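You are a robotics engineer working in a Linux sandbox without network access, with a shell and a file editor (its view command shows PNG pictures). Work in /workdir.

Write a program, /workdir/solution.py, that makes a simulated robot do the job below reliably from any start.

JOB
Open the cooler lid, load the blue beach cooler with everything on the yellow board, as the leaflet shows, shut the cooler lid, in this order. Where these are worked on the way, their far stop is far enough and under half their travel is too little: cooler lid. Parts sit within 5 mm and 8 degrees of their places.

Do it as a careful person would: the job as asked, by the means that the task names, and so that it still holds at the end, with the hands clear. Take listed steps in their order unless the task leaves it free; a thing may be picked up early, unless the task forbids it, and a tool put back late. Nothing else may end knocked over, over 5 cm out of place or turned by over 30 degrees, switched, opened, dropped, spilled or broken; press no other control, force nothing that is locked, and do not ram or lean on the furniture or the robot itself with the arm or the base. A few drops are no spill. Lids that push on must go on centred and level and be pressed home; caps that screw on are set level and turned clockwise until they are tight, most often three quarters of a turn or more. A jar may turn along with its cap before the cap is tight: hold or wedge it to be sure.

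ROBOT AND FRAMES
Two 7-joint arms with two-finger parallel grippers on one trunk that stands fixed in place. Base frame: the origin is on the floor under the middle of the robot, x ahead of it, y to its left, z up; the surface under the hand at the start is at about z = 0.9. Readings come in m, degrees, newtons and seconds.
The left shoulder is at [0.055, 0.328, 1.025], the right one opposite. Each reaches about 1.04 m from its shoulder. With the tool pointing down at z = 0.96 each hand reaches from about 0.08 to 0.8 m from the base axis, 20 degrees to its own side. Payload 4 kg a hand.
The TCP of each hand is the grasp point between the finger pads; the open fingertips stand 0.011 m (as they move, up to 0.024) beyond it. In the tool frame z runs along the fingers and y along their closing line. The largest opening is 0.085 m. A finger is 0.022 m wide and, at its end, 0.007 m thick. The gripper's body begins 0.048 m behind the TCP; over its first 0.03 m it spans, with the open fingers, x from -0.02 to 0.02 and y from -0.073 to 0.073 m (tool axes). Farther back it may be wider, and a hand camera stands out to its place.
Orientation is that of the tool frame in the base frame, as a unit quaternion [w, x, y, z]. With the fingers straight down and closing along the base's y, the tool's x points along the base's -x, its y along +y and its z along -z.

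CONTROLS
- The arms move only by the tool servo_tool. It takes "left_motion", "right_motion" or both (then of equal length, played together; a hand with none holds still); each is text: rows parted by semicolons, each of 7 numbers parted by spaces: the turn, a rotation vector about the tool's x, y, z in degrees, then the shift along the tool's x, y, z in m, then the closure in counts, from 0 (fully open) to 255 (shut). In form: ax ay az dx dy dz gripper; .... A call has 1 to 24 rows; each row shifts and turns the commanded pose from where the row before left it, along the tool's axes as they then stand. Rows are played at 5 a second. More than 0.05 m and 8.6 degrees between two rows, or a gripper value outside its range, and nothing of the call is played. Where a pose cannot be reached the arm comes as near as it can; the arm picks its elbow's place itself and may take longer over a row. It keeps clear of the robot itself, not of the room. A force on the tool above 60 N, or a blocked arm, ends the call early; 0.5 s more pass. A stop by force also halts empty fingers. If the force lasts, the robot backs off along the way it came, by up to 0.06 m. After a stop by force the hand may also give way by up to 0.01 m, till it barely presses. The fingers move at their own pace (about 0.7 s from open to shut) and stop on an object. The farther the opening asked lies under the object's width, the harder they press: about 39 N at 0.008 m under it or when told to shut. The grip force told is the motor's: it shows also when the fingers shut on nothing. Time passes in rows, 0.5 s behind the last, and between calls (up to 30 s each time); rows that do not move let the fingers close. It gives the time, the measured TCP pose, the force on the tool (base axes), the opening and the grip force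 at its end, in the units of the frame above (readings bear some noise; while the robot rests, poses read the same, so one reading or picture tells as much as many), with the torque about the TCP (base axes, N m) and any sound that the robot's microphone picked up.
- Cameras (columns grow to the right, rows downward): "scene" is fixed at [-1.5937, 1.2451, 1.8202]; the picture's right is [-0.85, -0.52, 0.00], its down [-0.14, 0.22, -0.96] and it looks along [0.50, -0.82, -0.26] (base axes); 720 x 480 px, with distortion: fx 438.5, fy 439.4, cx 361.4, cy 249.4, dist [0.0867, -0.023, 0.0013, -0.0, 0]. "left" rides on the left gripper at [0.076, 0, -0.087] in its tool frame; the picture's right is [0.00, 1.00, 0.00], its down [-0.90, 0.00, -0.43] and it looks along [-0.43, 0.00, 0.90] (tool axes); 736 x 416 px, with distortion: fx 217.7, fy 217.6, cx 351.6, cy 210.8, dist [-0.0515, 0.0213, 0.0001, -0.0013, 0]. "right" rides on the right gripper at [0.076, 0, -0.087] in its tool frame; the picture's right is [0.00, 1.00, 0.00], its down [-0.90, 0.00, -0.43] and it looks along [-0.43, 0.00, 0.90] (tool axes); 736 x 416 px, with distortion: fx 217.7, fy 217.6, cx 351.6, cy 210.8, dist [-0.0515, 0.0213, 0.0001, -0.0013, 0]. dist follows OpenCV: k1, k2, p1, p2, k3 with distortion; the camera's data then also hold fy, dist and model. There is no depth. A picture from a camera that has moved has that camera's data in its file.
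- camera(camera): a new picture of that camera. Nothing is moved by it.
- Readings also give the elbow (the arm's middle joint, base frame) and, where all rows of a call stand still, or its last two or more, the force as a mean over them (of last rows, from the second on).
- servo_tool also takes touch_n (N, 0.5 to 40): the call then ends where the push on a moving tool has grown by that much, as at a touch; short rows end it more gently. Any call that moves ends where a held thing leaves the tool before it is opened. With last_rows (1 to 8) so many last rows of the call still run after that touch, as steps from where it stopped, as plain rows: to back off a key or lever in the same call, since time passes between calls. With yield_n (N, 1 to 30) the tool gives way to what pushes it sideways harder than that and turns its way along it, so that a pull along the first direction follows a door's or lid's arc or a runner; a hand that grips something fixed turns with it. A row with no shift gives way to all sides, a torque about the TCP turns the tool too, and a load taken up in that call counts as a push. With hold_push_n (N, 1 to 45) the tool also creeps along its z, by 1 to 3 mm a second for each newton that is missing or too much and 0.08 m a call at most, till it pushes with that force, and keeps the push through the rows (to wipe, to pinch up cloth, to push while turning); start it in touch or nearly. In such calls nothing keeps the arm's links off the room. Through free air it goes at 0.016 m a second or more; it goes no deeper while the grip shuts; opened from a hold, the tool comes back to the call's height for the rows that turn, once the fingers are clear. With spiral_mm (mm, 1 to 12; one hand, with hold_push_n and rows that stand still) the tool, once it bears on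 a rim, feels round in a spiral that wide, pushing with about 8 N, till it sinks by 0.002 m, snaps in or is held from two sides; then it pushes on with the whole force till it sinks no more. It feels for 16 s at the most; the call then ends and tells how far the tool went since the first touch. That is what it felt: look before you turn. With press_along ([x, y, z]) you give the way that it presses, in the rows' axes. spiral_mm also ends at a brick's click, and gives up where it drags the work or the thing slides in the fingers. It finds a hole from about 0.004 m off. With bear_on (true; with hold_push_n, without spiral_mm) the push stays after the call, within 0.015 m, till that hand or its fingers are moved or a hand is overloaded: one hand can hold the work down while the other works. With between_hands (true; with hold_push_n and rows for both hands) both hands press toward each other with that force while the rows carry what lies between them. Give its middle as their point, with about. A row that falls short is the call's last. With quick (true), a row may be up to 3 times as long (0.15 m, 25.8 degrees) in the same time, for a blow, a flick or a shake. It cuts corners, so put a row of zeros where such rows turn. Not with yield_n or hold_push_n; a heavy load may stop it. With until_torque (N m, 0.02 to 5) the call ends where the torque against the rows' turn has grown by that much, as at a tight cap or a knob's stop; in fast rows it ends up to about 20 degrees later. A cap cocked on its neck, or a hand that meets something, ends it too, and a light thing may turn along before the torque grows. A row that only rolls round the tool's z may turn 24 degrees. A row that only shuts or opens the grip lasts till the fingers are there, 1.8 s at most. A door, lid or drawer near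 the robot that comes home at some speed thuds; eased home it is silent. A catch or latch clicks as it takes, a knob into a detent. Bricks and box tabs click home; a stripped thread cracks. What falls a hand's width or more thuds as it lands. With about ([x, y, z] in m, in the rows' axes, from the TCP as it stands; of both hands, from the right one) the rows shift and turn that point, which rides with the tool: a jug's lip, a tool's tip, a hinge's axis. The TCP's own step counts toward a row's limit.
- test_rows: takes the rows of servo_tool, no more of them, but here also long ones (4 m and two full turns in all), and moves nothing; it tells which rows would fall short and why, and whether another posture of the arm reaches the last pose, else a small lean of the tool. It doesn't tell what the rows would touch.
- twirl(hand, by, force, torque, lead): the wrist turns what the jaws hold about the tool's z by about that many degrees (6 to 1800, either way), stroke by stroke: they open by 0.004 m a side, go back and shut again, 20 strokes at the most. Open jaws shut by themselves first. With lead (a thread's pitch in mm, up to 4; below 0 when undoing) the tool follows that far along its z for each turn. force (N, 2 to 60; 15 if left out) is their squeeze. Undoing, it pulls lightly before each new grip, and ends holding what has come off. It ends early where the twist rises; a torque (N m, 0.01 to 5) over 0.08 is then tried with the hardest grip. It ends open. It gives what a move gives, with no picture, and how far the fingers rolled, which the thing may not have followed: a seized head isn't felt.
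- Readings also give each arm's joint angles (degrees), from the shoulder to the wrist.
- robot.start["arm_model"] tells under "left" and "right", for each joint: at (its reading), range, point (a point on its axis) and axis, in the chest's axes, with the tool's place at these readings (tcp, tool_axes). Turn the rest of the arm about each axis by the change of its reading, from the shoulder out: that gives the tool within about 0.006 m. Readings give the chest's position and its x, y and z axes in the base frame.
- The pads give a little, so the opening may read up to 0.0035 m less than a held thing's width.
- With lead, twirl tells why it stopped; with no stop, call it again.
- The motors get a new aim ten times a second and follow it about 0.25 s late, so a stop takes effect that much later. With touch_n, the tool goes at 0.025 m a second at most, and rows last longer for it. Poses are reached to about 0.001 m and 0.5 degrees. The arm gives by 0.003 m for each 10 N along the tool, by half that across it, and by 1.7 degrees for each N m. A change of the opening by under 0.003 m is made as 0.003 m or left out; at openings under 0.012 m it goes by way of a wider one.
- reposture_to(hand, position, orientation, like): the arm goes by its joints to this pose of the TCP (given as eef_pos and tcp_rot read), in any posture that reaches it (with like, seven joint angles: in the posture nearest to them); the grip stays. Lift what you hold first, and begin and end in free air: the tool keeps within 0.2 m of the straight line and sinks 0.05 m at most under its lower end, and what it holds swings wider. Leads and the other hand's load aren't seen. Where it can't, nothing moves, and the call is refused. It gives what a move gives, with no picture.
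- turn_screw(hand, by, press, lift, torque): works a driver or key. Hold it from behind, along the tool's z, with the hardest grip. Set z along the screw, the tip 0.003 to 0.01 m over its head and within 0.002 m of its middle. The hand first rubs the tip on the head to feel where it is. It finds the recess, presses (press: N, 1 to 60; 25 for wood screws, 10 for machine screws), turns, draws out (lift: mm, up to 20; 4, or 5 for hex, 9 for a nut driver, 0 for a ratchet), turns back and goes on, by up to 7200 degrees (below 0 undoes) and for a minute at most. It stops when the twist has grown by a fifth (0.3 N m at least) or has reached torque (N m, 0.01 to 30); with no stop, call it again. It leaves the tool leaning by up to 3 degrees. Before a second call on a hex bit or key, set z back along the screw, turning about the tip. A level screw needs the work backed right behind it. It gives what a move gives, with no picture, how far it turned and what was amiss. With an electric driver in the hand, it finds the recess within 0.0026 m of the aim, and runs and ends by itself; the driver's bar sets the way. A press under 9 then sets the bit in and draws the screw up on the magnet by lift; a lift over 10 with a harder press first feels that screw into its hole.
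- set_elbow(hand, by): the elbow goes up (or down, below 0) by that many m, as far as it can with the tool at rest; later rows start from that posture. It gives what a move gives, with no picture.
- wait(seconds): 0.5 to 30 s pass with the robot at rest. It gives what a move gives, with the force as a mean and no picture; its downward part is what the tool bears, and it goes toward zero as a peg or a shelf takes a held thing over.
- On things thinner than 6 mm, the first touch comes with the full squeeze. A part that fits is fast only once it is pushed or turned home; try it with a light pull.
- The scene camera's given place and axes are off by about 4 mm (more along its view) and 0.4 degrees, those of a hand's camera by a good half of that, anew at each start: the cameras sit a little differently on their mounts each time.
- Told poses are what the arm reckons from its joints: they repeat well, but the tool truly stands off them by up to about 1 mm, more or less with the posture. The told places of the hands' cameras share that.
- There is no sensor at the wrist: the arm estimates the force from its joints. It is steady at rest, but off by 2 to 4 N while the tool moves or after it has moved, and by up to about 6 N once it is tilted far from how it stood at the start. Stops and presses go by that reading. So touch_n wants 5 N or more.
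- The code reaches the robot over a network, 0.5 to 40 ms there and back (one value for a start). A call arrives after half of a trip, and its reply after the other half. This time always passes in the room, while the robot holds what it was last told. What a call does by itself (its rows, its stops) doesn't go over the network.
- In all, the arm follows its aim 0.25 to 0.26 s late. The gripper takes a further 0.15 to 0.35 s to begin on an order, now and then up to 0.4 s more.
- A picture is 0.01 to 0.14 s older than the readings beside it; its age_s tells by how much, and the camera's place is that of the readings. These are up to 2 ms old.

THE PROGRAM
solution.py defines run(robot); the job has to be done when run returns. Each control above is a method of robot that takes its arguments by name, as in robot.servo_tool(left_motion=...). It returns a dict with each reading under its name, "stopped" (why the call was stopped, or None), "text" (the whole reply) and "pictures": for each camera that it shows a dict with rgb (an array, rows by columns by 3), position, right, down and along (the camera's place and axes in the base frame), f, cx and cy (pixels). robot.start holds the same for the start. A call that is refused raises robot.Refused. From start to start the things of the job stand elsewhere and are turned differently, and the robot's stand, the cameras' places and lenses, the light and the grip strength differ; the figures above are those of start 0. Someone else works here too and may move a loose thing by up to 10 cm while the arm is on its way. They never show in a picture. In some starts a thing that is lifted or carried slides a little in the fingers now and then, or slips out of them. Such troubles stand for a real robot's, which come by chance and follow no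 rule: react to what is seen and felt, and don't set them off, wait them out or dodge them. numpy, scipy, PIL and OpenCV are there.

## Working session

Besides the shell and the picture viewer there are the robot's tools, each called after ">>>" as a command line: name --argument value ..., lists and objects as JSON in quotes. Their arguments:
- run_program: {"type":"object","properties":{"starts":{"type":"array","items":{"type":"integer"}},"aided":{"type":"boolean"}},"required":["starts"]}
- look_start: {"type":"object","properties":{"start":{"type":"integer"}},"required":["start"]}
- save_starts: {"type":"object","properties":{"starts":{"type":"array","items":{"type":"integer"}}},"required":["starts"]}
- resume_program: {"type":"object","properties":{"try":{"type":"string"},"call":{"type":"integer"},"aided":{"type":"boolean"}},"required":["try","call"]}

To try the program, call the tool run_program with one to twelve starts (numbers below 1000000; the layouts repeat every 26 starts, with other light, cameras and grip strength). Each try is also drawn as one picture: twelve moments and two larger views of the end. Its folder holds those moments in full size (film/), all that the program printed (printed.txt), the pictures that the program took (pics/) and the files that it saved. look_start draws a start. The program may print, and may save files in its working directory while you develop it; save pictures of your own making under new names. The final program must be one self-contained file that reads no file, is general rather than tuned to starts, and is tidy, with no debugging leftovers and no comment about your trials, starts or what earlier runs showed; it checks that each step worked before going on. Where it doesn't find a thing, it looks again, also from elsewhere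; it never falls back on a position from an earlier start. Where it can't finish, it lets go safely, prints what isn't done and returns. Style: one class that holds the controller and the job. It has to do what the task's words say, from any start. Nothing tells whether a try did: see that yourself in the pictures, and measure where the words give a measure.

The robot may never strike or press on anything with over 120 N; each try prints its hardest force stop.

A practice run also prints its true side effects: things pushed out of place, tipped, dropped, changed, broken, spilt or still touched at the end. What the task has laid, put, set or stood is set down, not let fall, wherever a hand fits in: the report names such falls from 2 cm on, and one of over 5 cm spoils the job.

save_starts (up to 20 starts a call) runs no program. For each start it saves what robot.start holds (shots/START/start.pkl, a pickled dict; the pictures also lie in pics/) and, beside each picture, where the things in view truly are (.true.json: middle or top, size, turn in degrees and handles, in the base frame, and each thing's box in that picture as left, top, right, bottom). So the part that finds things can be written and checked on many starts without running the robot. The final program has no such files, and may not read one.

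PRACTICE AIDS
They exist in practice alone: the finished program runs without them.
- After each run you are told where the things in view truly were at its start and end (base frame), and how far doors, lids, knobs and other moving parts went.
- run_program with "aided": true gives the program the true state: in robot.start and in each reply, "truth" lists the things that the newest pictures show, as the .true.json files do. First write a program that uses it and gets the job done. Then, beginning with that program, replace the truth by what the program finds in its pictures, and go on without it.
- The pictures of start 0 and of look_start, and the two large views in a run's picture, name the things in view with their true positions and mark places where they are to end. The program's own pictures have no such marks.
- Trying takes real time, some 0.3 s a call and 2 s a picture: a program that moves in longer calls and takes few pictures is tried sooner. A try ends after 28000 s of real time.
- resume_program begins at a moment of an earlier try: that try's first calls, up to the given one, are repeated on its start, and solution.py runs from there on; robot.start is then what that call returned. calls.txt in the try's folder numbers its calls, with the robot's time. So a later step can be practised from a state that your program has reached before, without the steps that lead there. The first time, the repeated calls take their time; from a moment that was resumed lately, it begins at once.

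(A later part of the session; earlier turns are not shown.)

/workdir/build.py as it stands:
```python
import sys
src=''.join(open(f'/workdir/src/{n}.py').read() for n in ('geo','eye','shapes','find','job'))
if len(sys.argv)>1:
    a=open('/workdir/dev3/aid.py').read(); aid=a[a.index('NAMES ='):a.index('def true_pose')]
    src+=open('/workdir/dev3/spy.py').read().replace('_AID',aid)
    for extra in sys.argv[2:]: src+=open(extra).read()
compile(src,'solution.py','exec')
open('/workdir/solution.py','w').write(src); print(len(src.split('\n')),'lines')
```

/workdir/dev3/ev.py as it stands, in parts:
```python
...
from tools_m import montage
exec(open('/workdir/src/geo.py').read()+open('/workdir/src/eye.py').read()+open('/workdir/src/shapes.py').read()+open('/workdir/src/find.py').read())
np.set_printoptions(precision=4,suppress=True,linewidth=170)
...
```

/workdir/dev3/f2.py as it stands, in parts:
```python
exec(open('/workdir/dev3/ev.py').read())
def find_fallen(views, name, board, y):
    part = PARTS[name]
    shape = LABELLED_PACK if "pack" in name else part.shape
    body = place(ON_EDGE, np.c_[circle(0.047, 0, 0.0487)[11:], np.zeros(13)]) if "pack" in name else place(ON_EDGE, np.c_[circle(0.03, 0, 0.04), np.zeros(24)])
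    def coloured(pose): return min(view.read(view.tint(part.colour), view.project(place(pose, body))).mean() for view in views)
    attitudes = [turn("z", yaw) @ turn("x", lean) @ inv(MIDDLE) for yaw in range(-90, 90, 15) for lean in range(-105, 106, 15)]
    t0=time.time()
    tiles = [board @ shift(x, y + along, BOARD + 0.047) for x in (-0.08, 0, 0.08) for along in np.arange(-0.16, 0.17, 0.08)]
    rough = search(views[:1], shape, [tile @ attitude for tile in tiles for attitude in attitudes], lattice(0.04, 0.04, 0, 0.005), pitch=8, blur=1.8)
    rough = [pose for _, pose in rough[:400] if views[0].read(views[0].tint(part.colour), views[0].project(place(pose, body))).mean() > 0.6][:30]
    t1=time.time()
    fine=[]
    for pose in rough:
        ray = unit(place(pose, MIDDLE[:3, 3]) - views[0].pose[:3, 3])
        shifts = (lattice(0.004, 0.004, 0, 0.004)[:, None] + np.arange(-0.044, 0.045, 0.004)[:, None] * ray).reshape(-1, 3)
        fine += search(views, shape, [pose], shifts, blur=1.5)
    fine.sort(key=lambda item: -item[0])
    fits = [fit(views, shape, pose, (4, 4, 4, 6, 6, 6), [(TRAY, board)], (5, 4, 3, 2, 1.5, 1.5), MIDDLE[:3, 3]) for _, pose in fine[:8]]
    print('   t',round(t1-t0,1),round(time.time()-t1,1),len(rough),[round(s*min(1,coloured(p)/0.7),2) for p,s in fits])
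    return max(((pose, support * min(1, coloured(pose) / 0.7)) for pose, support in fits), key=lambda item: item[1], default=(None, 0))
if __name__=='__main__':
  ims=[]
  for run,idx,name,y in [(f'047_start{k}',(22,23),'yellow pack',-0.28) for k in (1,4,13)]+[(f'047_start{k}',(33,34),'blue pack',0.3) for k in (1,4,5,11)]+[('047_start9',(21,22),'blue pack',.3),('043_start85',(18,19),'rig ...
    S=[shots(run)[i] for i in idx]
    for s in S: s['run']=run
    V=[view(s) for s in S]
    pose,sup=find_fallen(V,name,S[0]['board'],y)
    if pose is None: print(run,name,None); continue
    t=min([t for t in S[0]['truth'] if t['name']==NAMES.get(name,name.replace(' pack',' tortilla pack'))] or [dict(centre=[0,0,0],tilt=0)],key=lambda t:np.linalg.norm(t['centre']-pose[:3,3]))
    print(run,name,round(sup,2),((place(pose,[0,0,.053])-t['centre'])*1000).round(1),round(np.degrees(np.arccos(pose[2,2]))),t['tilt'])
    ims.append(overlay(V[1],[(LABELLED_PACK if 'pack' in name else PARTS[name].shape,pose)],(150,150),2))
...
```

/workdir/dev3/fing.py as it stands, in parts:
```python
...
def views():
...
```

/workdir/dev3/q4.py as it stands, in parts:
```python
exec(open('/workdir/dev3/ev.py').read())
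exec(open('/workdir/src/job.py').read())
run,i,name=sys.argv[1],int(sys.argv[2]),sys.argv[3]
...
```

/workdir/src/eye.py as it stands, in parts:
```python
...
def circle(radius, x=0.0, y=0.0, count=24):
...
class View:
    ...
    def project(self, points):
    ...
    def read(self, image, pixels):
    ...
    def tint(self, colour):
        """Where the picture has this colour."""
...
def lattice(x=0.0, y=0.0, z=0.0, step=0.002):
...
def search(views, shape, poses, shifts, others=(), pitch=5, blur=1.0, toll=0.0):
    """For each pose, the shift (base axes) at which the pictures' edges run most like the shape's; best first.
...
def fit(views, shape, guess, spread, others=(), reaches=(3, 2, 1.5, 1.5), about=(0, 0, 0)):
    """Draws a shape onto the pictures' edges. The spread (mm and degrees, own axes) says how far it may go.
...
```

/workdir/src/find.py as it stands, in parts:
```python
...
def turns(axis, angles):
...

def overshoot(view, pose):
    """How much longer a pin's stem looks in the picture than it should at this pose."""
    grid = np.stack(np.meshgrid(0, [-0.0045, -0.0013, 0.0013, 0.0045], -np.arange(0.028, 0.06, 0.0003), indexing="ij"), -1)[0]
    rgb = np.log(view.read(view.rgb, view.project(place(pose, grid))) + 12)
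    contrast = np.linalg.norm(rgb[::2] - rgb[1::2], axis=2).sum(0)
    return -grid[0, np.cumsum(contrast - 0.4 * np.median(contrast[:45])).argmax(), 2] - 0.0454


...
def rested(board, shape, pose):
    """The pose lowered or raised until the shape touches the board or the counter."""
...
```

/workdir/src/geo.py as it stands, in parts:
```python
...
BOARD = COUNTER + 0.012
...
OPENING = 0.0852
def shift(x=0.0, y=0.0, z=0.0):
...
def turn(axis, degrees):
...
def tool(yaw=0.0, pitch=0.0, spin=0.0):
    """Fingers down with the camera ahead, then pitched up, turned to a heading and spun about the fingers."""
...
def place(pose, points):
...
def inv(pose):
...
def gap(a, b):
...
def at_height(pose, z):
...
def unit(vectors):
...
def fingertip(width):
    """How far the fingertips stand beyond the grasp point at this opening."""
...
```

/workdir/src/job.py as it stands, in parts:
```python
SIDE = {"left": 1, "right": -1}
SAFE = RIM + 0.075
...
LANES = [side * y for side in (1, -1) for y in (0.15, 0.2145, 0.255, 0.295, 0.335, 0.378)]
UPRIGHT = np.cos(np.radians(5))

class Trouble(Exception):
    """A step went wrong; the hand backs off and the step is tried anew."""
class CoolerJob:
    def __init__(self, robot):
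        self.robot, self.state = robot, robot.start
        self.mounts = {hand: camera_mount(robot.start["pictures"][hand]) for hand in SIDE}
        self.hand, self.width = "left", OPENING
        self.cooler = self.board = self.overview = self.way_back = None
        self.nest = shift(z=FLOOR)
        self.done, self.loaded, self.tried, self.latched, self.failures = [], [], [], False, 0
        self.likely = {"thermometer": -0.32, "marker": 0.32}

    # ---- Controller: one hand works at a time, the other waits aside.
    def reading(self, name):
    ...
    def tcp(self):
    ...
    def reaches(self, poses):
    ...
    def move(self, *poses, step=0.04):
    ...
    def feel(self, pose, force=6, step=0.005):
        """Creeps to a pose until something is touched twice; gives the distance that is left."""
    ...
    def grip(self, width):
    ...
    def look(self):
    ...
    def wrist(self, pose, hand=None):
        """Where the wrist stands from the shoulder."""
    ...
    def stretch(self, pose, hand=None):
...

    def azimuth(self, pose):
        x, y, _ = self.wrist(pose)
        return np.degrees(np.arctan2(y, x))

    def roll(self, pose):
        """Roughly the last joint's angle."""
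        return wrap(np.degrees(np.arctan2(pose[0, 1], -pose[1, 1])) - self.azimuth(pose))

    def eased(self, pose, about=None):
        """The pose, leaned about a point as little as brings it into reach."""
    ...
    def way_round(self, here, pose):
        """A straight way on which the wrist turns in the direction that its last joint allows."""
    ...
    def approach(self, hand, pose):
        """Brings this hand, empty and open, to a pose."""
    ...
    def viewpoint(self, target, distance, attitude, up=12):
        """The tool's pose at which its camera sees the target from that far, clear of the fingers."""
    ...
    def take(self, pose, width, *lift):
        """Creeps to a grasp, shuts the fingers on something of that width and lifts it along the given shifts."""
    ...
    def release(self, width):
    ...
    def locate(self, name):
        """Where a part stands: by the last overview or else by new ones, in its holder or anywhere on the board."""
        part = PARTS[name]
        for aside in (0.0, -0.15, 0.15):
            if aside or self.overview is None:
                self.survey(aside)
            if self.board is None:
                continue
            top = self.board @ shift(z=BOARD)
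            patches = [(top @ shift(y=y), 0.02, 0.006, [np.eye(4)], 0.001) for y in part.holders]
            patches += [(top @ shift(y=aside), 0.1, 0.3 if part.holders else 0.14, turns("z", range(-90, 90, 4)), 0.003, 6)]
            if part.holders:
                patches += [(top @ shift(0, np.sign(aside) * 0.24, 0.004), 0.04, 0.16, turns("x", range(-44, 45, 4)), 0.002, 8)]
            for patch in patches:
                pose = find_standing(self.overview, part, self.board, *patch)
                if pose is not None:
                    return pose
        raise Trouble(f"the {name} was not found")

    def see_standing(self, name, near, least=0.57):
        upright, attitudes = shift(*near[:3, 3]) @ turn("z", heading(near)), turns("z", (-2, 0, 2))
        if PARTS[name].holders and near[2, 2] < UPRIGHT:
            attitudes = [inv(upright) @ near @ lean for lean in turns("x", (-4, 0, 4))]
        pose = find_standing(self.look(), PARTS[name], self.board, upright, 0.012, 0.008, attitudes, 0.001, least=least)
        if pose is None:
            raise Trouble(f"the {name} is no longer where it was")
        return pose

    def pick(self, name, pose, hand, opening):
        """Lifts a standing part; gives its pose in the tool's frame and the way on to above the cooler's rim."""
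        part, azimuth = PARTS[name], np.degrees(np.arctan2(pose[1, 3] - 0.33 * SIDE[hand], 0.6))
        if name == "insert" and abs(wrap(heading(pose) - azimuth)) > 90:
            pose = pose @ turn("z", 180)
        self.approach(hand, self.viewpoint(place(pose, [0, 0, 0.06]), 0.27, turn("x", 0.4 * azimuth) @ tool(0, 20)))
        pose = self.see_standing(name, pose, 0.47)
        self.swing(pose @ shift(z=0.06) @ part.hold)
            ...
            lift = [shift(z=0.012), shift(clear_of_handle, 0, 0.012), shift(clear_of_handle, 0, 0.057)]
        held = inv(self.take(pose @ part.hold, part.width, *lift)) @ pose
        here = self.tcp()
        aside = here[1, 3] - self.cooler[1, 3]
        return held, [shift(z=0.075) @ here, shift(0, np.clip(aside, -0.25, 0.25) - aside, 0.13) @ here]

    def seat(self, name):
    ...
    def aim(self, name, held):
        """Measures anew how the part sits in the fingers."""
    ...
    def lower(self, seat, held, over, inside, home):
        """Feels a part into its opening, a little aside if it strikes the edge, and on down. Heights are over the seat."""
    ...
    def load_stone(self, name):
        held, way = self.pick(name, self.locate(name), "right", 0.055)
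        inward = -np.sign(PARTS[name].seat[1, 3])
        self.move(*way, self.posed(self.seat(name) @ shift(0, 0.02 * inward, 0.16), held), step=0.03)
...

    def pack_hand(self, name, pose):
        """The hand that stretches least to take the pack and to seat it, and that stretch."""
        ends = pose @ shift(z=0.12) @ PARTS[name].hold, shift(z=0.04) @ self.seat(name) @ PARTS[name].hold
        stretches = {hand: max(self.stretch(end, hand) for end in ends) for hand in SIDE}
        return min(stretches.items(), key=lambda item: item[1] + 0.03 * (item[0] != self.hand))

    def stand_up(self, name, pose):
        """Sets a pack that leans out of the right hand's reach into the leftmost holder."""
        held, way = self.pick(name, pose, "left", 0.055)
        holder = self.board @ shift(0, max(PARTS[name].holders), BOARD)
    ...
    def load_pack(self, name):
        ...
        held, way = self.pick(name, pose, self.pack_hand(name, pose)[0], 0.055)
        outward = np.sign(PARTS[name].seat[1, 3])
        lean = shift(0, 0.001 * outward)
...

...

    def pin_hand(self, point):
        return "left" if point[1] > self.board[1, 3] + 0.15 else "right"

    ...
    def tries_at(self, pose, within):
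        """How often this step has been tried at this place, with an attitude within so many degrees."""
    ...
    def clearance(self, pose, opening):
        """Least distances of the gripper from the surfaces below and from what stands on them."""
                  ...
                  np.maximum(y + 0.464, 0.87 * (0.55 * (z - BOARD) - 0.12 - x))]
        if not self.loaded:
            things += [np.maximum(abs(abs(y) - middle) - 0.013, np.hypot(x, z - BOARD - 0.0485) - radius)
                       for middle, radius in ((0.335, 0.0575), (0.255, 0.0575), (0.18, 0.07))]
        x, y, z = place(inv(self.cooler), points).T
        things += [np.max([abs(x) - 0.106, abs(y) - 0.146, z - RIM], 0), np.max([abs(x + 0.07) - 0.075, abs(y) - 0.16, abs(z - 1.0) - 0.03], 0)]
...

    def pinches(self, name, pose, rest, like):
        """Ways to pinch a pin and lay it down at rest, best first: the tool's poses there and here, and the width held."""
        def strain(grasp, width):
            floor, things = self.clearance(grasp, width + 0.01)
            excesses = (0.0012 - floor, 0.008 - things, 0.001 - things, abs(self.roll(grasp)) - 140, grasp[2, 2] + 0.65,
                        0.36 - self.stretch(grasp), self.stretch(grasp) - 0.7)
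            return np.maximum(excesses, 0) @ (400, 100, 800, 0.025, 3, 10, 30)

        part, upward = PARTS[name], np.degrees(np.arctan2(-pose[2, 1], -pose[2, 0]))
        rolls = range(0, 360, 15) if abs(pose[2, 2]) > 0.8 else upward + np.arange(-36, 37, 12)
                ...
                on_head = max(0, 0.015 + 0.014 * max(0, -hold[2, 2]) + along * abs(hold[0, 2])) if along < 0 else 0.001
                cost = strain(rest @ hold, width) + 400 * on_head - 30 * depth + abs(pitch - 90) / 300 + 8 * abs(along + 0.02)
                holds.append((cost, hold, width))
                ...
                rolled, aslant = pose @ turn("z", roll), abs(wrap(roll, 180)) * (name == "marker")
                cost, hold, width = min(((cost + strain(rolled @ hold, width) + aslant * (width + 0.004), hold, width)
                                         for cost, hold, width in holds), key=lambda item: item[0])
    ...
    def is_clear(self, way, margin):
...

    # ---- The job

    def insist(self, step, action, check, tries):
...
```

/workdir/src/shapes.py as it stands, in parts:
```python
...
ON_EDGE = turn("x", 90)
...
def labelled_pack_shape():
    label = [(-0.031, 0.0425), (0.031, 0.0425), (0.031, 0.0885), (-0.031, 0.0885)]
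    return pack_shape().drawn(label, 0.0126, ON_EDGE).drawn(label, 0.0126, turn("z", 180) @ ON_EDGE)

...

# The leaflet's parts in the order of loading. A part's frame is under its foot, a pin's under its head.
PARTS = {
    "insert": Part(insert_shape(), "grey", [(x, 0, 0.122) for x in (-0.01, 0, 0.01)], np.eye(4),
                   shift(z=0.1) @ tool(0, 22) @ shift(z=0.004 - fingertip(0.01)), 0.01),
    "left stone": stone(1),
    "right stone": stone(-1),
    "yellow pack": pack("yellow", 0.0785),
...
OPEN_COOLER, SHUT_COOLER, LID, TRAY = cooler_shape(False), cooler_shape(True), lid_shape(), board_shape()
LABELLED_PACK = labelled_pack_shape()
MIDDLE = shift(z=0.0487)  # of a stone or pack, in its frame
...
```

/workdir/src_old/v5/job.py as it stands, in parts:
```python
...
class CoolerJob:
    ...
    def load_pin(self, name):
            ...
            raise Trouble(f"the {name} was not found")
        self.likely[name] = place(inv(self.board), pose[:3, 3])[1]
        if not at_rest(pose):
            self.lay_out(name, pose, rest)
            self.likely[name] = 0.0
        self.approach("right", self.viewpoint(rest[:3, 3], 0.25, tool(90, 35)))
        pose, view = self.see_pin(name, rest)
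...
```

View /workdir/v/a.png

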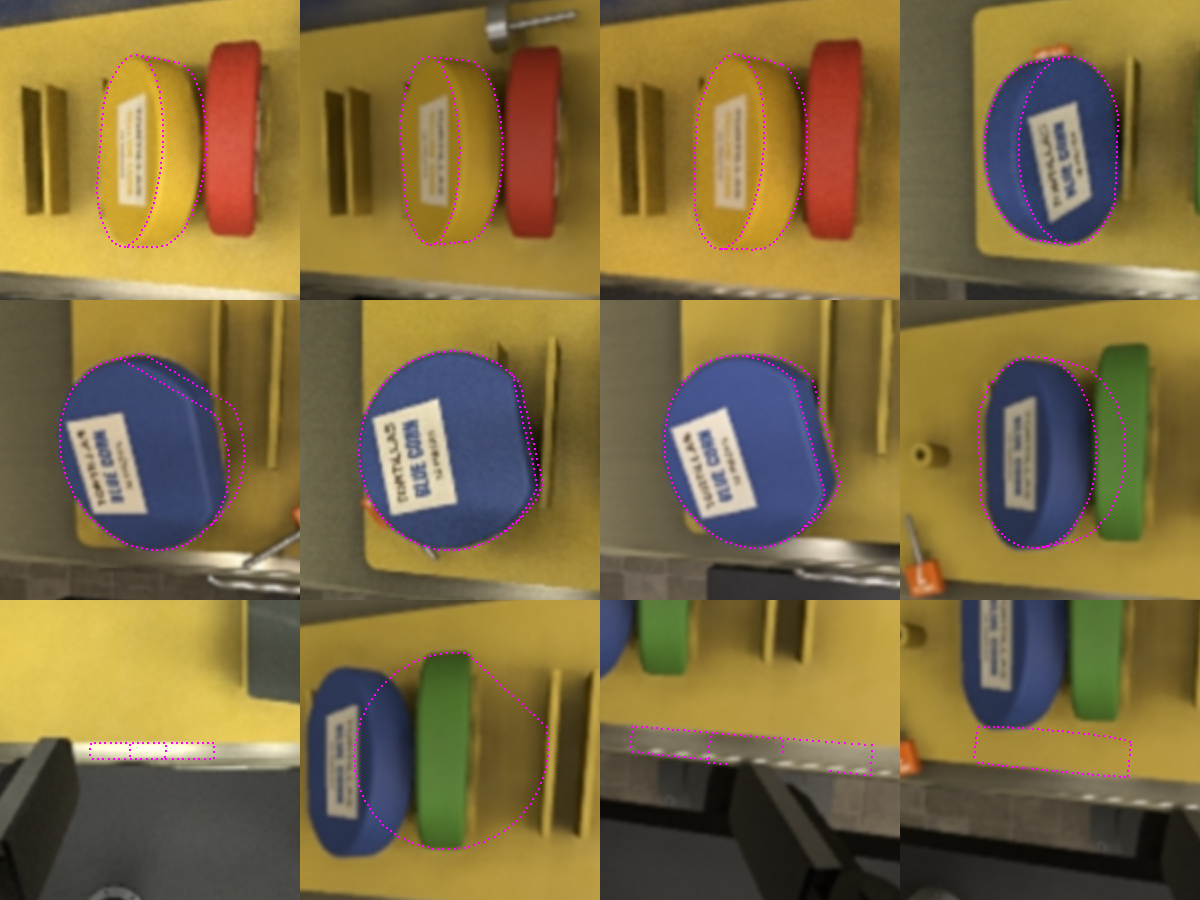

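```bash
cd /workdir; sed -i 's/drawn(label, 0.0126, ON_EDGE).drawn(label, 0.0126,/drawn(label, 0.013, ON_EDGE).drawn(label, 0.013,/' src/shapes.py; python3 - <<'E'
s=open('dev3/f2.py').read()
a=s.index('def find_fallen'); b=s.index("if __name__")
s=s[:a]+'''def find_fallen(views, name, board, y):
    """The pose of a stone or pack that leans or lies about that far along the board, and its support."""
    part = PARTS[name]
    shape = LABELLED_PACK if "pack" in name else part.shape
    body = place(MIDDLE @ ON_EDGE, np.c_[circle(0.047)[11:] if "pack" in name else circle(0.025, count=13), np.zeros(13)])

    def coloured(pose, view):
        return view.read(view.tint(part.colour), view.project(place(pose, body))).mean()

    def rests(pose):
        return -0.007 < pose[2, 3] - rested(board, shape, pose)[2, 3] < 0.04

    t0=time.time()
    attitudes = [turn("z", yaw) @ turn("x", lean) @ inv(MIDDLE) for yaw in range(-60, 61, 12) for lean in range(-108, 109, 12)]
    poses = [board @ shift(x, y + along, BOARD + 0.047) @ attitude
             for x in (-0.055, 0.025, 0.105) for along in (-0.16, -0.08, 0, 0.08, 0.16) for attitude in attitudes]
    found = []
    for view in views:
        rough = (pose for _, pose in search([view], shape, poses, lattice(0.04, 0.04, 0, 0.004), pitch=7, blur=1.5))
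        for pose in [pose for pose in rough if coloured(pose, view) > 0.7][:40]:
            ray = unit(place(pose, MIDDLE[:3, 3]) - view.pose[:3, 3])
            shifts = lattice(0.004, 0.004, 0, 0.002)[:, None] + np.arange(-0.045, 0.046, 0.003)[:, None] * ray
            found += search(views, shape, [pose], shifts.reshape(-1, 3), blur=1.2)
    t1=time.time()
    guesses = [pose for _, pose in sorted(found, key=lambda item: -item[0]) if rests(pose)][:12]
    fits = [fit(views, shape, pose, (4, 4, 4, 6, 6, 6), [(TRAY, board)], (5, 4, 3, 2, 1.5, 1.5), MIDDLE[:3, 3]) for pose in guesses]
    fits = [(pose, support) for pose, support in fits if rests(pose) and min(coloured(pose, view) for view in views) > 0.6]
    print('   t',round(t1-t0,1),round(time.time()-t1,1),len(guesses),np.round([s for p,s in fits],2))
    return max(fits, key=lambda item: item[1], default=(None, 0.0))
'''+s[b:]
open('dev3/f2.py','w').write(s)
E
python3 dev3/f2.py
```

```text
   t 11.0 0.3 12 [0.66 0.63 0.47 0.46 0.55 0.48 0.55 0.47]
047_start1 yellow pack 0.66 [-0.3  1.3 -0.7] 43 42
   t 10.6 0.3 12 [0.47 0.46 0.46]
047_start4 yellow pack 0.47 [ 0.  11.4  2.3] 58 43
   t 11.6 0.3 12 [0.65 0.65 0.65 0.65 0.47 0.45]
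047_start13 yellow pack 0.65 [ 1.3 -0.7  0.2] 44 44
   t 10.7 0.3 12 [0.83 0.82 0.82 0.7  0.47 0.47 0.47 0.42 0.42 0.42 0.57]
047_start1 blue pack 0.83 [ 0.9  0.9 -3.9] 24 26
   t 11.8 0.3 12 [0.53 0.53 0.54 0.78 0.61 0.53 0.54 0.78 0.53 0.52 0.52 0.47]
047_start4 blue pack 0.78 [ 1.7  0.1 -2. ] 107 107
   t 12.2 0.3 12 [0.81 0.81 0.82 0.81 0.82 0.82 0.81 0.81 0.82 0.82 0.82 0.82]
047_start5 blue pack 0.82 [ 0.4 -0.7 -1.4] 93 92
   t 10.7 0.3 12 [0.73 0.73 0.73 0.73 0.73 0.74 0.63 0.74 0.56 0.56 0.74 0.64]
047_start11 blue pack 0.74 [ 0.7 -0.3 -1.4] 105 105
   t 12.1 0.3 12 [0.43 0.42]
047_start9 blue pack 0.43 [ 4.3 -6.6 -6.8] 61 44
   t 8.5 0.2 12 [0.72 0.72 0.71 0.71 0.46 0.38 0.55 0.37 0.33 0.62 0.52 0.55]
043_start85 right stone 0.72 [ 0.5 -0.1  2.1] 37 39
   t 9.9 0.2 12 []
047_start9 green pack None
   t 8.3 0.2 12 [0.4  0.39 0.26 0.21]
047_start9 left stone 0.4 [-285.9  483.6  -67.2] 84 0
   t 9.3 0.2 12 [0.3  0.33 0.32 0.28 0.22 0.33 0.24]
047_start9 yellow pack 0.33 [-11.1 597.8  30.4] 25 0
```

View /workdir/v/a.png

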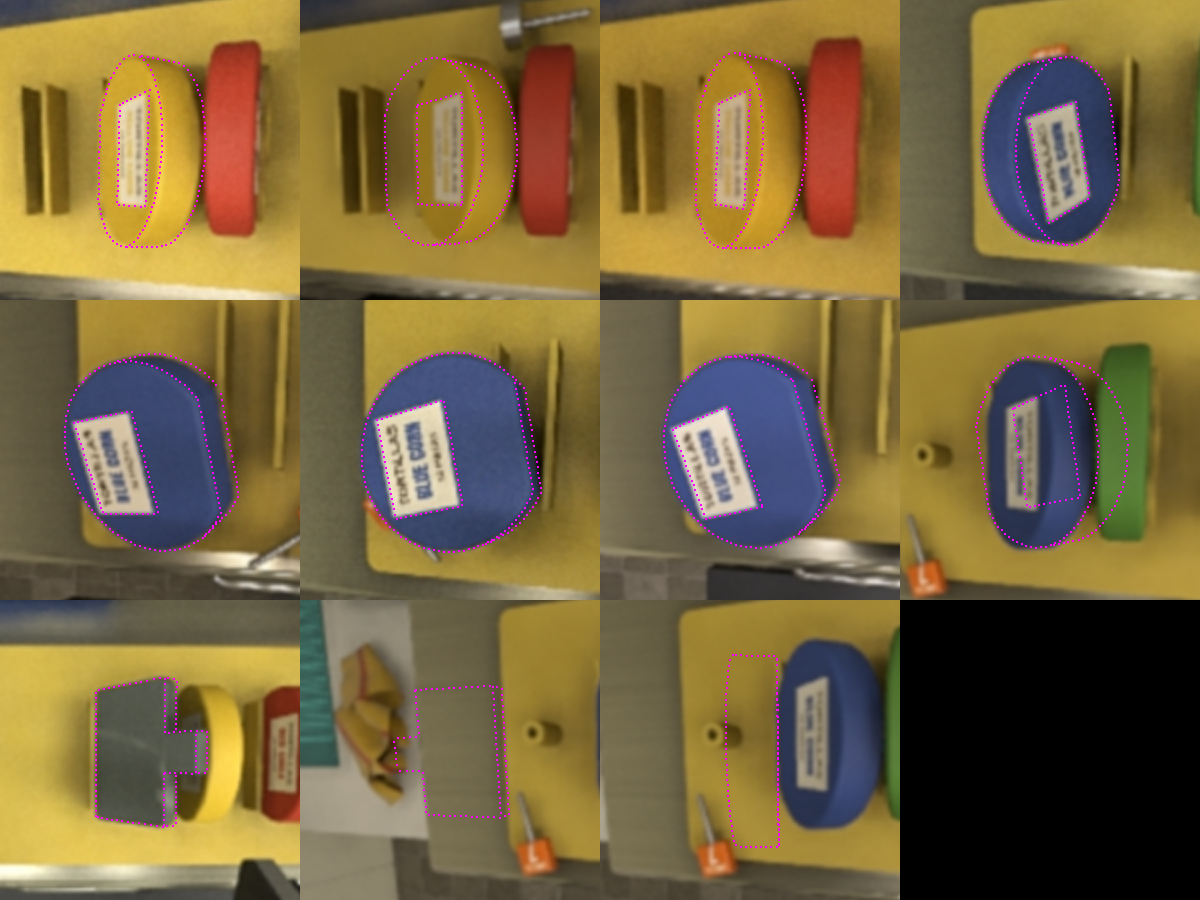

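```bash
cd /workdir; python3 - <<'E'
s=open('dev3/f2.py').read()
a=s.index('def find_fallen'); b=s.index("if __name__")
s=s[:a]+'''def find_fallen(views, name, board, y):
    """The pose of a stone or pack that leans or lies about that far along the board, and its support."""
    part, eye = PARTS[name], views[0].pose[:3, 3]
    shape = LABELLED_PACK if "pack" in name else part.shape
    body = place(MIDDLE @ ON_EDGE, np.c_[circle(0.047 if "pack" in name else 0.025), np.zeros(24)])

    def coloured(pose, view):
        return view.read(view.tint(part.colour), view.project(place(pose, body))).mean() > 0.5

    def rests(pose):
        return -0.007 < pose[2, 3] - rested(board, shape, pose)[2, 3] < 0.04

    t0=time.time()
    attitudes = [turn("z", yaw) @ turn("x", lean) @ inv(MIDDLE) for yaw in range(-60, 61, 12) for lean in range(-108, 109, 12)]
    tiles = [board @ shift(x, y + along, BOARD + 0.047) for x, along in product((-0.055, 0.025, 0.105), (-0.16, -0.08, 0, 0.08, 0.16))]
    rough = search(views[:1], shape, [a @ b for a, b in product(tiles, attitudes)], lattice(0.04, 0.04, 0, 0.004), pitch=7, blur=1.5)
    middles, found = [(pose @ MIDDLE)[:3, 3] for _, pose in rough if coloured(pose, views[0])], []
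    for _ in range(3):
        if middles:
            middle = middles[0]
            shifts = lattice(0.012, 0.012, 0, 0.004)[:, None] + np.arange(-0.044, 0.045, 0.004)[:, None] * unit(middle - eye)
            poses = [shift(*(middle - board[:3, 3])) @ board @ attitude for attitude in attitudes]
            found += search(views, shape, poses, shifts.reshape(-1, 3), pitch=7, blur=1.5)
            middles = [other for other in middles if np.linalg.norm(other - middle) > 0.02]
    t1=time.time()
    guesses = [pose for _, pose in sorted(found, key=lambda item: -item[0]) if rests(pose)][:20]
    fits = [fit(views, shape, pose, (4, 4, 4, 6, 6, 6), [(TRAY, board)], (5, 4, 3, 2, 1.5, 1.5), MIDDLE[:3, 3]) for pose in guesses]
    fits = [(pose, support) for pose, support in fits if rests(pose) and all(coloured(pose, view) for view in views)]
    print('   t',round(t1-t0,1),round(time.time()-t1,1),len(guesses),np.round([s for p,s in fits],2))
    return max(fits, key=lambda item: item[1], default=(None, 0.0))
'''+s[b:]
open('dev3/f2.py','w').write(s)
E
python3 dev3/f2.py
```

```text
   t 8.2 0.5 20 [0.66 0.63 0.66 0.48 0.69 0.47 0.44 0.55 0.48 0.49 0.54 0.44 0.5  0.47 0.55 0.45]
047_start1 yellow pack 0.69 [-0.2 -1.  -3.2] 39 42
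   t 9.3 0.5 20 [0.7  0.69 0.48 0.35 0.46 0.65 0.47 0.7  0.69 0.68 0.4  0.43 0.42 0.42 0.42 0.49]
047_start4 yellow pack 0.7 [ 1.3 -0.5 -1.1] 40 43
   t 9.3 0.5 20 [0.67 0.65 0.65 0.56 0.43 0.66 0.47 0.64 0.42 0.48 0.48 0.48 0.42]
047_start13 yellow pack 0.67 [ 1.4 -1.6 -0.9] 42 44
   t 7.3 0.4 20 [0.73 0.82 0.43 0.47 0.43 0.83 0.57 0.58 0.45 0.33 0.42 0.44 0.36 0.65]
047_start1 blue pack 0.83 [ 0.9  0.9 -3.8] 24 26
   t 9.8 0.5 20 [0.53 0.78 0.53 0.53 0.77 0.53 0.5  0.48 0.51 0.49 0.44 0.53 0.44 0.43 0.42 0.43 0.65 0.46 0.4  0.45]
047_start4 blue pack 0.78 [ 1.7  0.1 -2. ] 107 107
   t 10.8 0.6 20 [0.81 0.82 0.81 0.82 0.81 0.81 0.53 0.62 0.62 0.59 0.5  0.56 0.8  0.81 0.53 0.53 0.58 0.53 0.52 0.53]
047_start5 blue pack 0.82 [ 0.4 -0.7 -1.4] 93 92
   t 11.0 0.6 20 [0.73 0.74 0.73 0.64 0.74 0.63 0.56 0.64 0.56 0.64 0.43 0.73 0.47 0.44 0.43 0.43 0.44 0.67 0.73 0.42]
047_start11 blue pack 0.74 [ 0.7 -0.3 -1.4] 105 105
   t 11.8 0.5 20 [0.72 0.72 0.72 0.73 0.42 0.72 0.43 0.39 0.72 0.39 0.33 0.4  0.43 0.41 0.39 0.41]
047_start9 blue pack 0.73 [ 3.3 -1.   0.9] 43 44
   t 6.8 0.4 20 [0.65 0.71 0.56 0.44 0.48 0.49 0.56 0.54 0.35 0.46 0.42 0.38 0.36 0.44 0.59 0.36 0.52 0.33 0.4  0.44]
043_start85 right stone 0.71 [ 0.5 -0.   2.7] 37 39
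   t 10.7 0.5 20 [0.34]
047_start9 green pack 0.34 [-1.8  7.7 15.9] 24 6
   t 9.0 0.5 20 [0.36 0.24 0.3  0.36 0.32 0.28 0.27 0.24 0.26 0.25 0.26 0.27 0.31 0.23 0.26 0.25]
047_start9 left stone 0.36 [-266.2  273.5  -60.9] 103 0
   t 11.0 0.5 20 [0.27 0.26 0.26 0.33 0.24 0.25 0.25 0.26 0.24 0.27 0.24 0.24 0.23 0.21 0.27 0.22 0.26]
047_start9 yellow pack 0.33 [-20.2 449.6  35.2] 23 0
```

```bash
cd /workdir; python3 - <<'E'
s=open('dev3/f2.py').read()
f=s[s.index('def find_fallen'):s.index("if __name__")]
f='\n'.join(l for l in f.split('\n') if 'time.time' not in l)
p='src/find.py'; t=open(p).read()
t=t.replace('def overshoot(view, pose):', f.rstrip('\n')+'\n\n\ndef overshoot(view, pose):')
open(p,'w').write(t)

p='src/shapes.py'; t=open(p).read()
t=t.replace('''# The leaflet's parts in the order''','''def rim_holds():
    """Holds on a pack with its y upward: cost, opening, and the tool's pose in its frame before and after shutting.

    One finger slants under the rim; shutting brings the pack in line with the fingers."""
    for around, aside, slant, depth in product(range(-105, 106, 15), (-25, 0, 25), (0, 15, 30, 42, 52), (0.026, 0.018)):
        edge = MIDDLE @ turn("y", around) @ shift(0, -0.0126, 0.0574) @ turn("y", 180 + aside)
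        sin, cos = np.sin(np.radians(slant)), np.cos(np.radians(slant))
        play = 0.005 + 0.0002 * abs(aside) * sin
        opening = (0.03 + depth * sin) / cos + play
        if opening < OPENING:
            ahead = shift(z=depth - fingertip(opening))
            yield (slant / 100 + abs(aside) / 200 - 40 * (depth - 0.026), opening,
                   edge @ turn("x", slant) @ shift(y=opening / 2 - play) @ ahead, edge @ shift(y=0.0126) @ ahead)


def handle_holds():
    """The same for a stone, which is taken by the sides of its handle."""
    for pitch, depth in product(range(-60, 61, 10), (0.003, 0, -0.003, -0.005)):
        hold = shift(z=0.093) @ tool(90, pitch) @ shift(z=depth - fingertip(0.03))
        yield 60 * (0.003 - depth), 0.046, hold, hold


# The leaflet's parts in the order''')
open(p,'w').write(t)

p='src/job.py'; t=open(p).read()
def rep(a,b):
    global t
    assert t.count(a)==1,(a,t.count(a)); t=t.replace(a,b)
rep('''        self.likely = {"thermometer": -0.32, "marker": 0.32}
''','''        self.likely = dict.fromkeys(PARTS, 0.0) | {"thermometer": -0.32, "marker": 0.32}
        self.occupied = {y for part in PARTS.values() for y in part.holders}
''')
rep('''    def azimuth(self, pose):
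        x, y, _ = self.wrist(pose)''','''    def azimuth(self, pose, hand=None):
        x, y, _ = self.wrist(pose, hand)''')
rep('''    def roll(self, pose):''','''    def roll(self, pose, hand=None):''')
rep('''-pose[1, 1])) - self.azimuth(pose))''','''-pose[1, 1])) - self.azimuth(pose, hand))''')
rep('''            if part.holders:
                patches += [(top @ shift(0, np.sign(aside) * 0.24, 0.004), 0.04, 0.16, turns("x", range(-44, 45, 4)), 0.002, 8)]
''','')
rep('''        held = inv(self.take(pose @ part.hold, part.width, *lift)) @ pose
        here = self.tcp()
        aside''','''        self.likely[name] = place(inv(self.board), pose[:3, 3])[1]
        self.occupied = {y for y in self.occupied if abs(y - self.likely[name]) > 0.02}
        held = inv(self.take(pose @ part.hold, part.width, *lift)) @ pose
        here = self.tcp()
        aside''')
rep('''        held, way = self.pick(name, self.locate(name), "right", 0.055)
        inward''','''        held, way = self.pick(name, self.locate_upright(name), "right", 0.055)
        inward''')
a=t.index('    def pack_hand'); b=t.index('        outward = np.sign')
t=t[:a]+'''    def pack_hand(self, name, pose):
        """The hand that stretches least to take the pack and to seat it."""
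        ends = pose @ shift(z=0.12) @ PARTS[name].hold, shift(z=0.04) @ self.seat(name) @ PARTS[name].hold
        return min(SIDE, key=lambda hand: max(self.stretch(end, hand) for end in ends) + 0.03 * (hand != self.hand))

    def load_pack(self, name):
        pose = self.locate_upright(name)
        held, way = self.pick(name, pose, self.pack_hand(name, pose), 0.055)
'''+t[b:]
rep('''        if not self.loaded:
            things += [np.maximum(abs(abs(y) - middle) - 0.013, np.hypot(x, z - BOARD - 0.0485) - radius)
                       for middle, radius in ((0.335, 0.0575), (0.255, 0.0575), (0.18, 0.07))]
''','''        things += [np.maximum(abs(y - holder) - 0.013, np.hypot(x, z - BOARD - 0.0485) - (0.07 if abs(holder) < 0.2 else 0.0575))
                   for holder in self.occupied]
''')
rep('''    def pinches(self, name, pose, rest, like):
        """Ways to pinch a pin and lay it down at rest, best first: the tool's poses there and here, and the width held."""
        def strain(grasp, width):
            floor, things = self.clearance(grasp, width + 0.01)
            excesses = (0.0012 - floor, 0.008 - things, 0.001 - things, abs(self.roll(grasp)) - 140, grasp[2, 2] + 0.65,
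                        0.36 - self.stretch(grasp), self.stretch(grasp) - 0.7)
            return np.maximum(excesses, 0) @ (400, 100, 800, 0.025, 3, 10, 30)

''','''    def strain(self, grasp, opening, hand=None):
        """How much a grasp cramps the gripper and the arm."""
        (floor, things), stretch = self.clearance(grasp, opening), self.stretch(grasp, hand)
        excesses = (0.0012 - floor, 0.008 - things, 0.001 - things, abs(self.roll(grasp, hand)) - 140, grasp[2, 2] + 0.65,
                    0.36 - stretch, stretch - 0.7)
        return np.maximum(excesses, 0) @ (400, 100, 800, 0.025, 3, 10, 30)

    def pinches(self, name, pose, rest, like):
        """Ways to pinch a pin and lay it down at rest, best first: the tool's poses there and here, and the width held."""
''')
rep('cost = strain(rest @ hold, width) +','cost = self.strain(rest @ hold, width + 0.01) +')
rep('((cost + strain(rolled @ hold, width) +','((cost + self.strain(rolled @ hold, width + 0.01) +')
rep('''    # ---- The job
''','''    # ---- Stones and packs that have fallen over

    def locate_upright(self, name):
        """Where a stone or pack stands. After a failure it may lean or lie, and is then stood up first."""
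        for y in (self.likely[name], 0.0, -0.3, 0.3) if self.failures and self.board is not None else ():
            target, views = place(self.board, [0, y, BOARD + 0.04]), []
            for lean in (-20, 20):
                self.approach(self.nearer_hand(target), self.viewpoint(target, 0.31, turn("x", lean) @ tool(0, 15), up=16))
                views.append(self.look())
            pose, support = find_fallen(views, name, self.board, y)
            if support > 0.55:
                if pose[2, 2] > UPRIGHT:
                    return pose
                self.stand_up(name, pose)
                break
        return self.locate(name)

    def rescues(self, name, pose, hand):
        """Ways to take a fallen part and stand it up, best first: cost, opening, grasp, place, and its pose in the tool's frame."""
        part, options = PARTS[name], []
        if pose[2, 1] < 0:
            pose = pose @ turn("z", 180)
        if "pack" in name:
            holds, spots = rim_holds(), product((-0.04, 0.06), range(0, 360, 30))
        else:
            holds, spots = handle_holds(), product(set(part.holders) - self.occupied, (0, 180))
        rests = [self.board @ shift(0, y, BOARD) @ turn("z", yaw) for y, yaw in spots]
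        for (cost, opening, before, after), spin in product(holds, turns("z", (0, 180))):
            grasp = pose @ before @ spin
            cost += self.strain(grasp, opening, hand) + 0.5 * self.tries_at(grasp, 20) + (1 + grasp[2, 2]) / 3
            if cost < 8:
                downs = sorted(((self.strain(rest @ after @ spin, part.width, hand) + gap(grasp, rest @ after @ spin)[1] / 500, rest)
                                for rest in rests), key=lambda item: item[0])
                options += [(cost + more, opening, grasp, rest, inv(after @ spin)) for more, rest in downs[:2]]
        return sorted(options, key=lambda option: option[0])

    def plan_rescue(self, name, pose):
        """The best rescue that an arm can carry through; that arm is brought over the part."""
        target, height = (pose @ MIDDLE)[:3, 3], SAFE + 0.02
        options = {hand: self.rescues(name, pose, hand)[:60] for hand in SIDE}
        for hand in sorted(filter(options.get, SIDE), key=lambda hand: options[hand][0][0]):
            self.approach(hand, self.eased(shift(*target[:2], height) @ tool(0, 15)))
            for _, self.width, grasp, rest, held in options[hand]:
                before = grasp @ shift(z=-0.07)
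                way_in = [*self.way_round(self.tcp(), at_height(before, height)), before]
                way_on = [at_height(grasp, height), *self.way_round(at_height(grasp, height), at_height(rest @ inv(held), height))]
                if self.is_clear([*way_in, grasp @ shift(z=-0.02)], 0) and self.reaches([*way_in, grasp, *way_on, rest @ inv(held)]):
                    return way_in, grasp, way_on, rest, held
        raise Trouble(f"the {name} lies where no hand can get at it")

    def stand_up(self, name, pose):
        """Stands a fallen stone in a holder, a fallen pack in the board's middle."""
        part, self.overview = PARTS[name], None
        way_in, grasp, way_on, rest, held = self.plan_rescue(name, pose)
        self.tried.append(grasp)
        self.move(*way_in, grasp @ shift(z=-0.045))
        if self.feel(grasp) > 0.005:
            raise Trouble("the fingers met something on their way")
        opening = self.width
        self.grip(0.0)
        self.way_back = opening, [way_on[0]], grasp
        self.move(way_on[0], step=0.01)
        if abs(self.reading("gripper_width") - part.width) > 0.004:
            raise Trouble("the fingers did not close on the part")
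        self.move(*way_on[1:], step=0.03)
        if "pack" in name:
            self.move(shift(z=0.03) @ rest @ inv(held), step=0.02)
            self.feel(shift(z=-0.025) @ rest @ inv(held))
        else:
            self.lower(rest, self.aim(name, held), 0.045, 0.02, -0.0015)
        self.likely[name] = place(inv(self.board), rest[:3, 3])[1]
        self.release(part.width + 0.006)
        self.move(self.tcp() @ shift(z=-0.06), step=0.01)

    # ---- The job
''')
t=t.replace('pin_hand','nearer_hand')
rep('UPRIGHT = np.cos(np.radians(5))','UPRIGHT = np.cos(np.radians(10))')
rep('''        if PARTS[name].holders and near[2, 2] < UPRIGHT:''','''        if PARTS[name].holders and near[2, 2] < 0.996:''')
open(p,'w').write(t)
E
python3 build.py spy; cat dev3/q4.py | head -30
```

```text
1528 lines
exec(open('/workdir/dev3/ev.py').read())
exec(open('/workdir/src/job.py').read())
run,i,name=sys.argv[1],int(sys.argv[2]),sys.argv[3]
s=shots(run)[i]; s['run']=run; v=view(s); t=[t for t in s['truth'] if name in t['name']][0]
x,y,_=place(inv(s['board']),t['centre']); f=find_pins(v,name,s['board'],[],(x-.06,x+.06),(y-.06,y+.06)); _,sup,p=max(f,key=lambda a:a[0]+a[1])
j=CoolerJob.__new__(CoolerJob); j.hand=s['hand']; j.cooler,j.board,j.loaded,j.tried,j.failures=s['cooler'],s['board'],s['loaded'],[],int(sys.argv[4])
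print((inv(j.board)@p).round(3),sup)
t0=time.time(); O=j.pinches(name,p,j.lying(name,0,0.085,98),None); print(len(O),time.time()-t0)
for g,d,w in O[:8]: print(w,place(inv(j.board),g[:3,3]),g[:3,2],np.round(j.clearance(g,w+.01),4),round(j.roll(g)),round(j.roll(d)),round(j.stretch(g),2),round(j.stretch(d),2))
```

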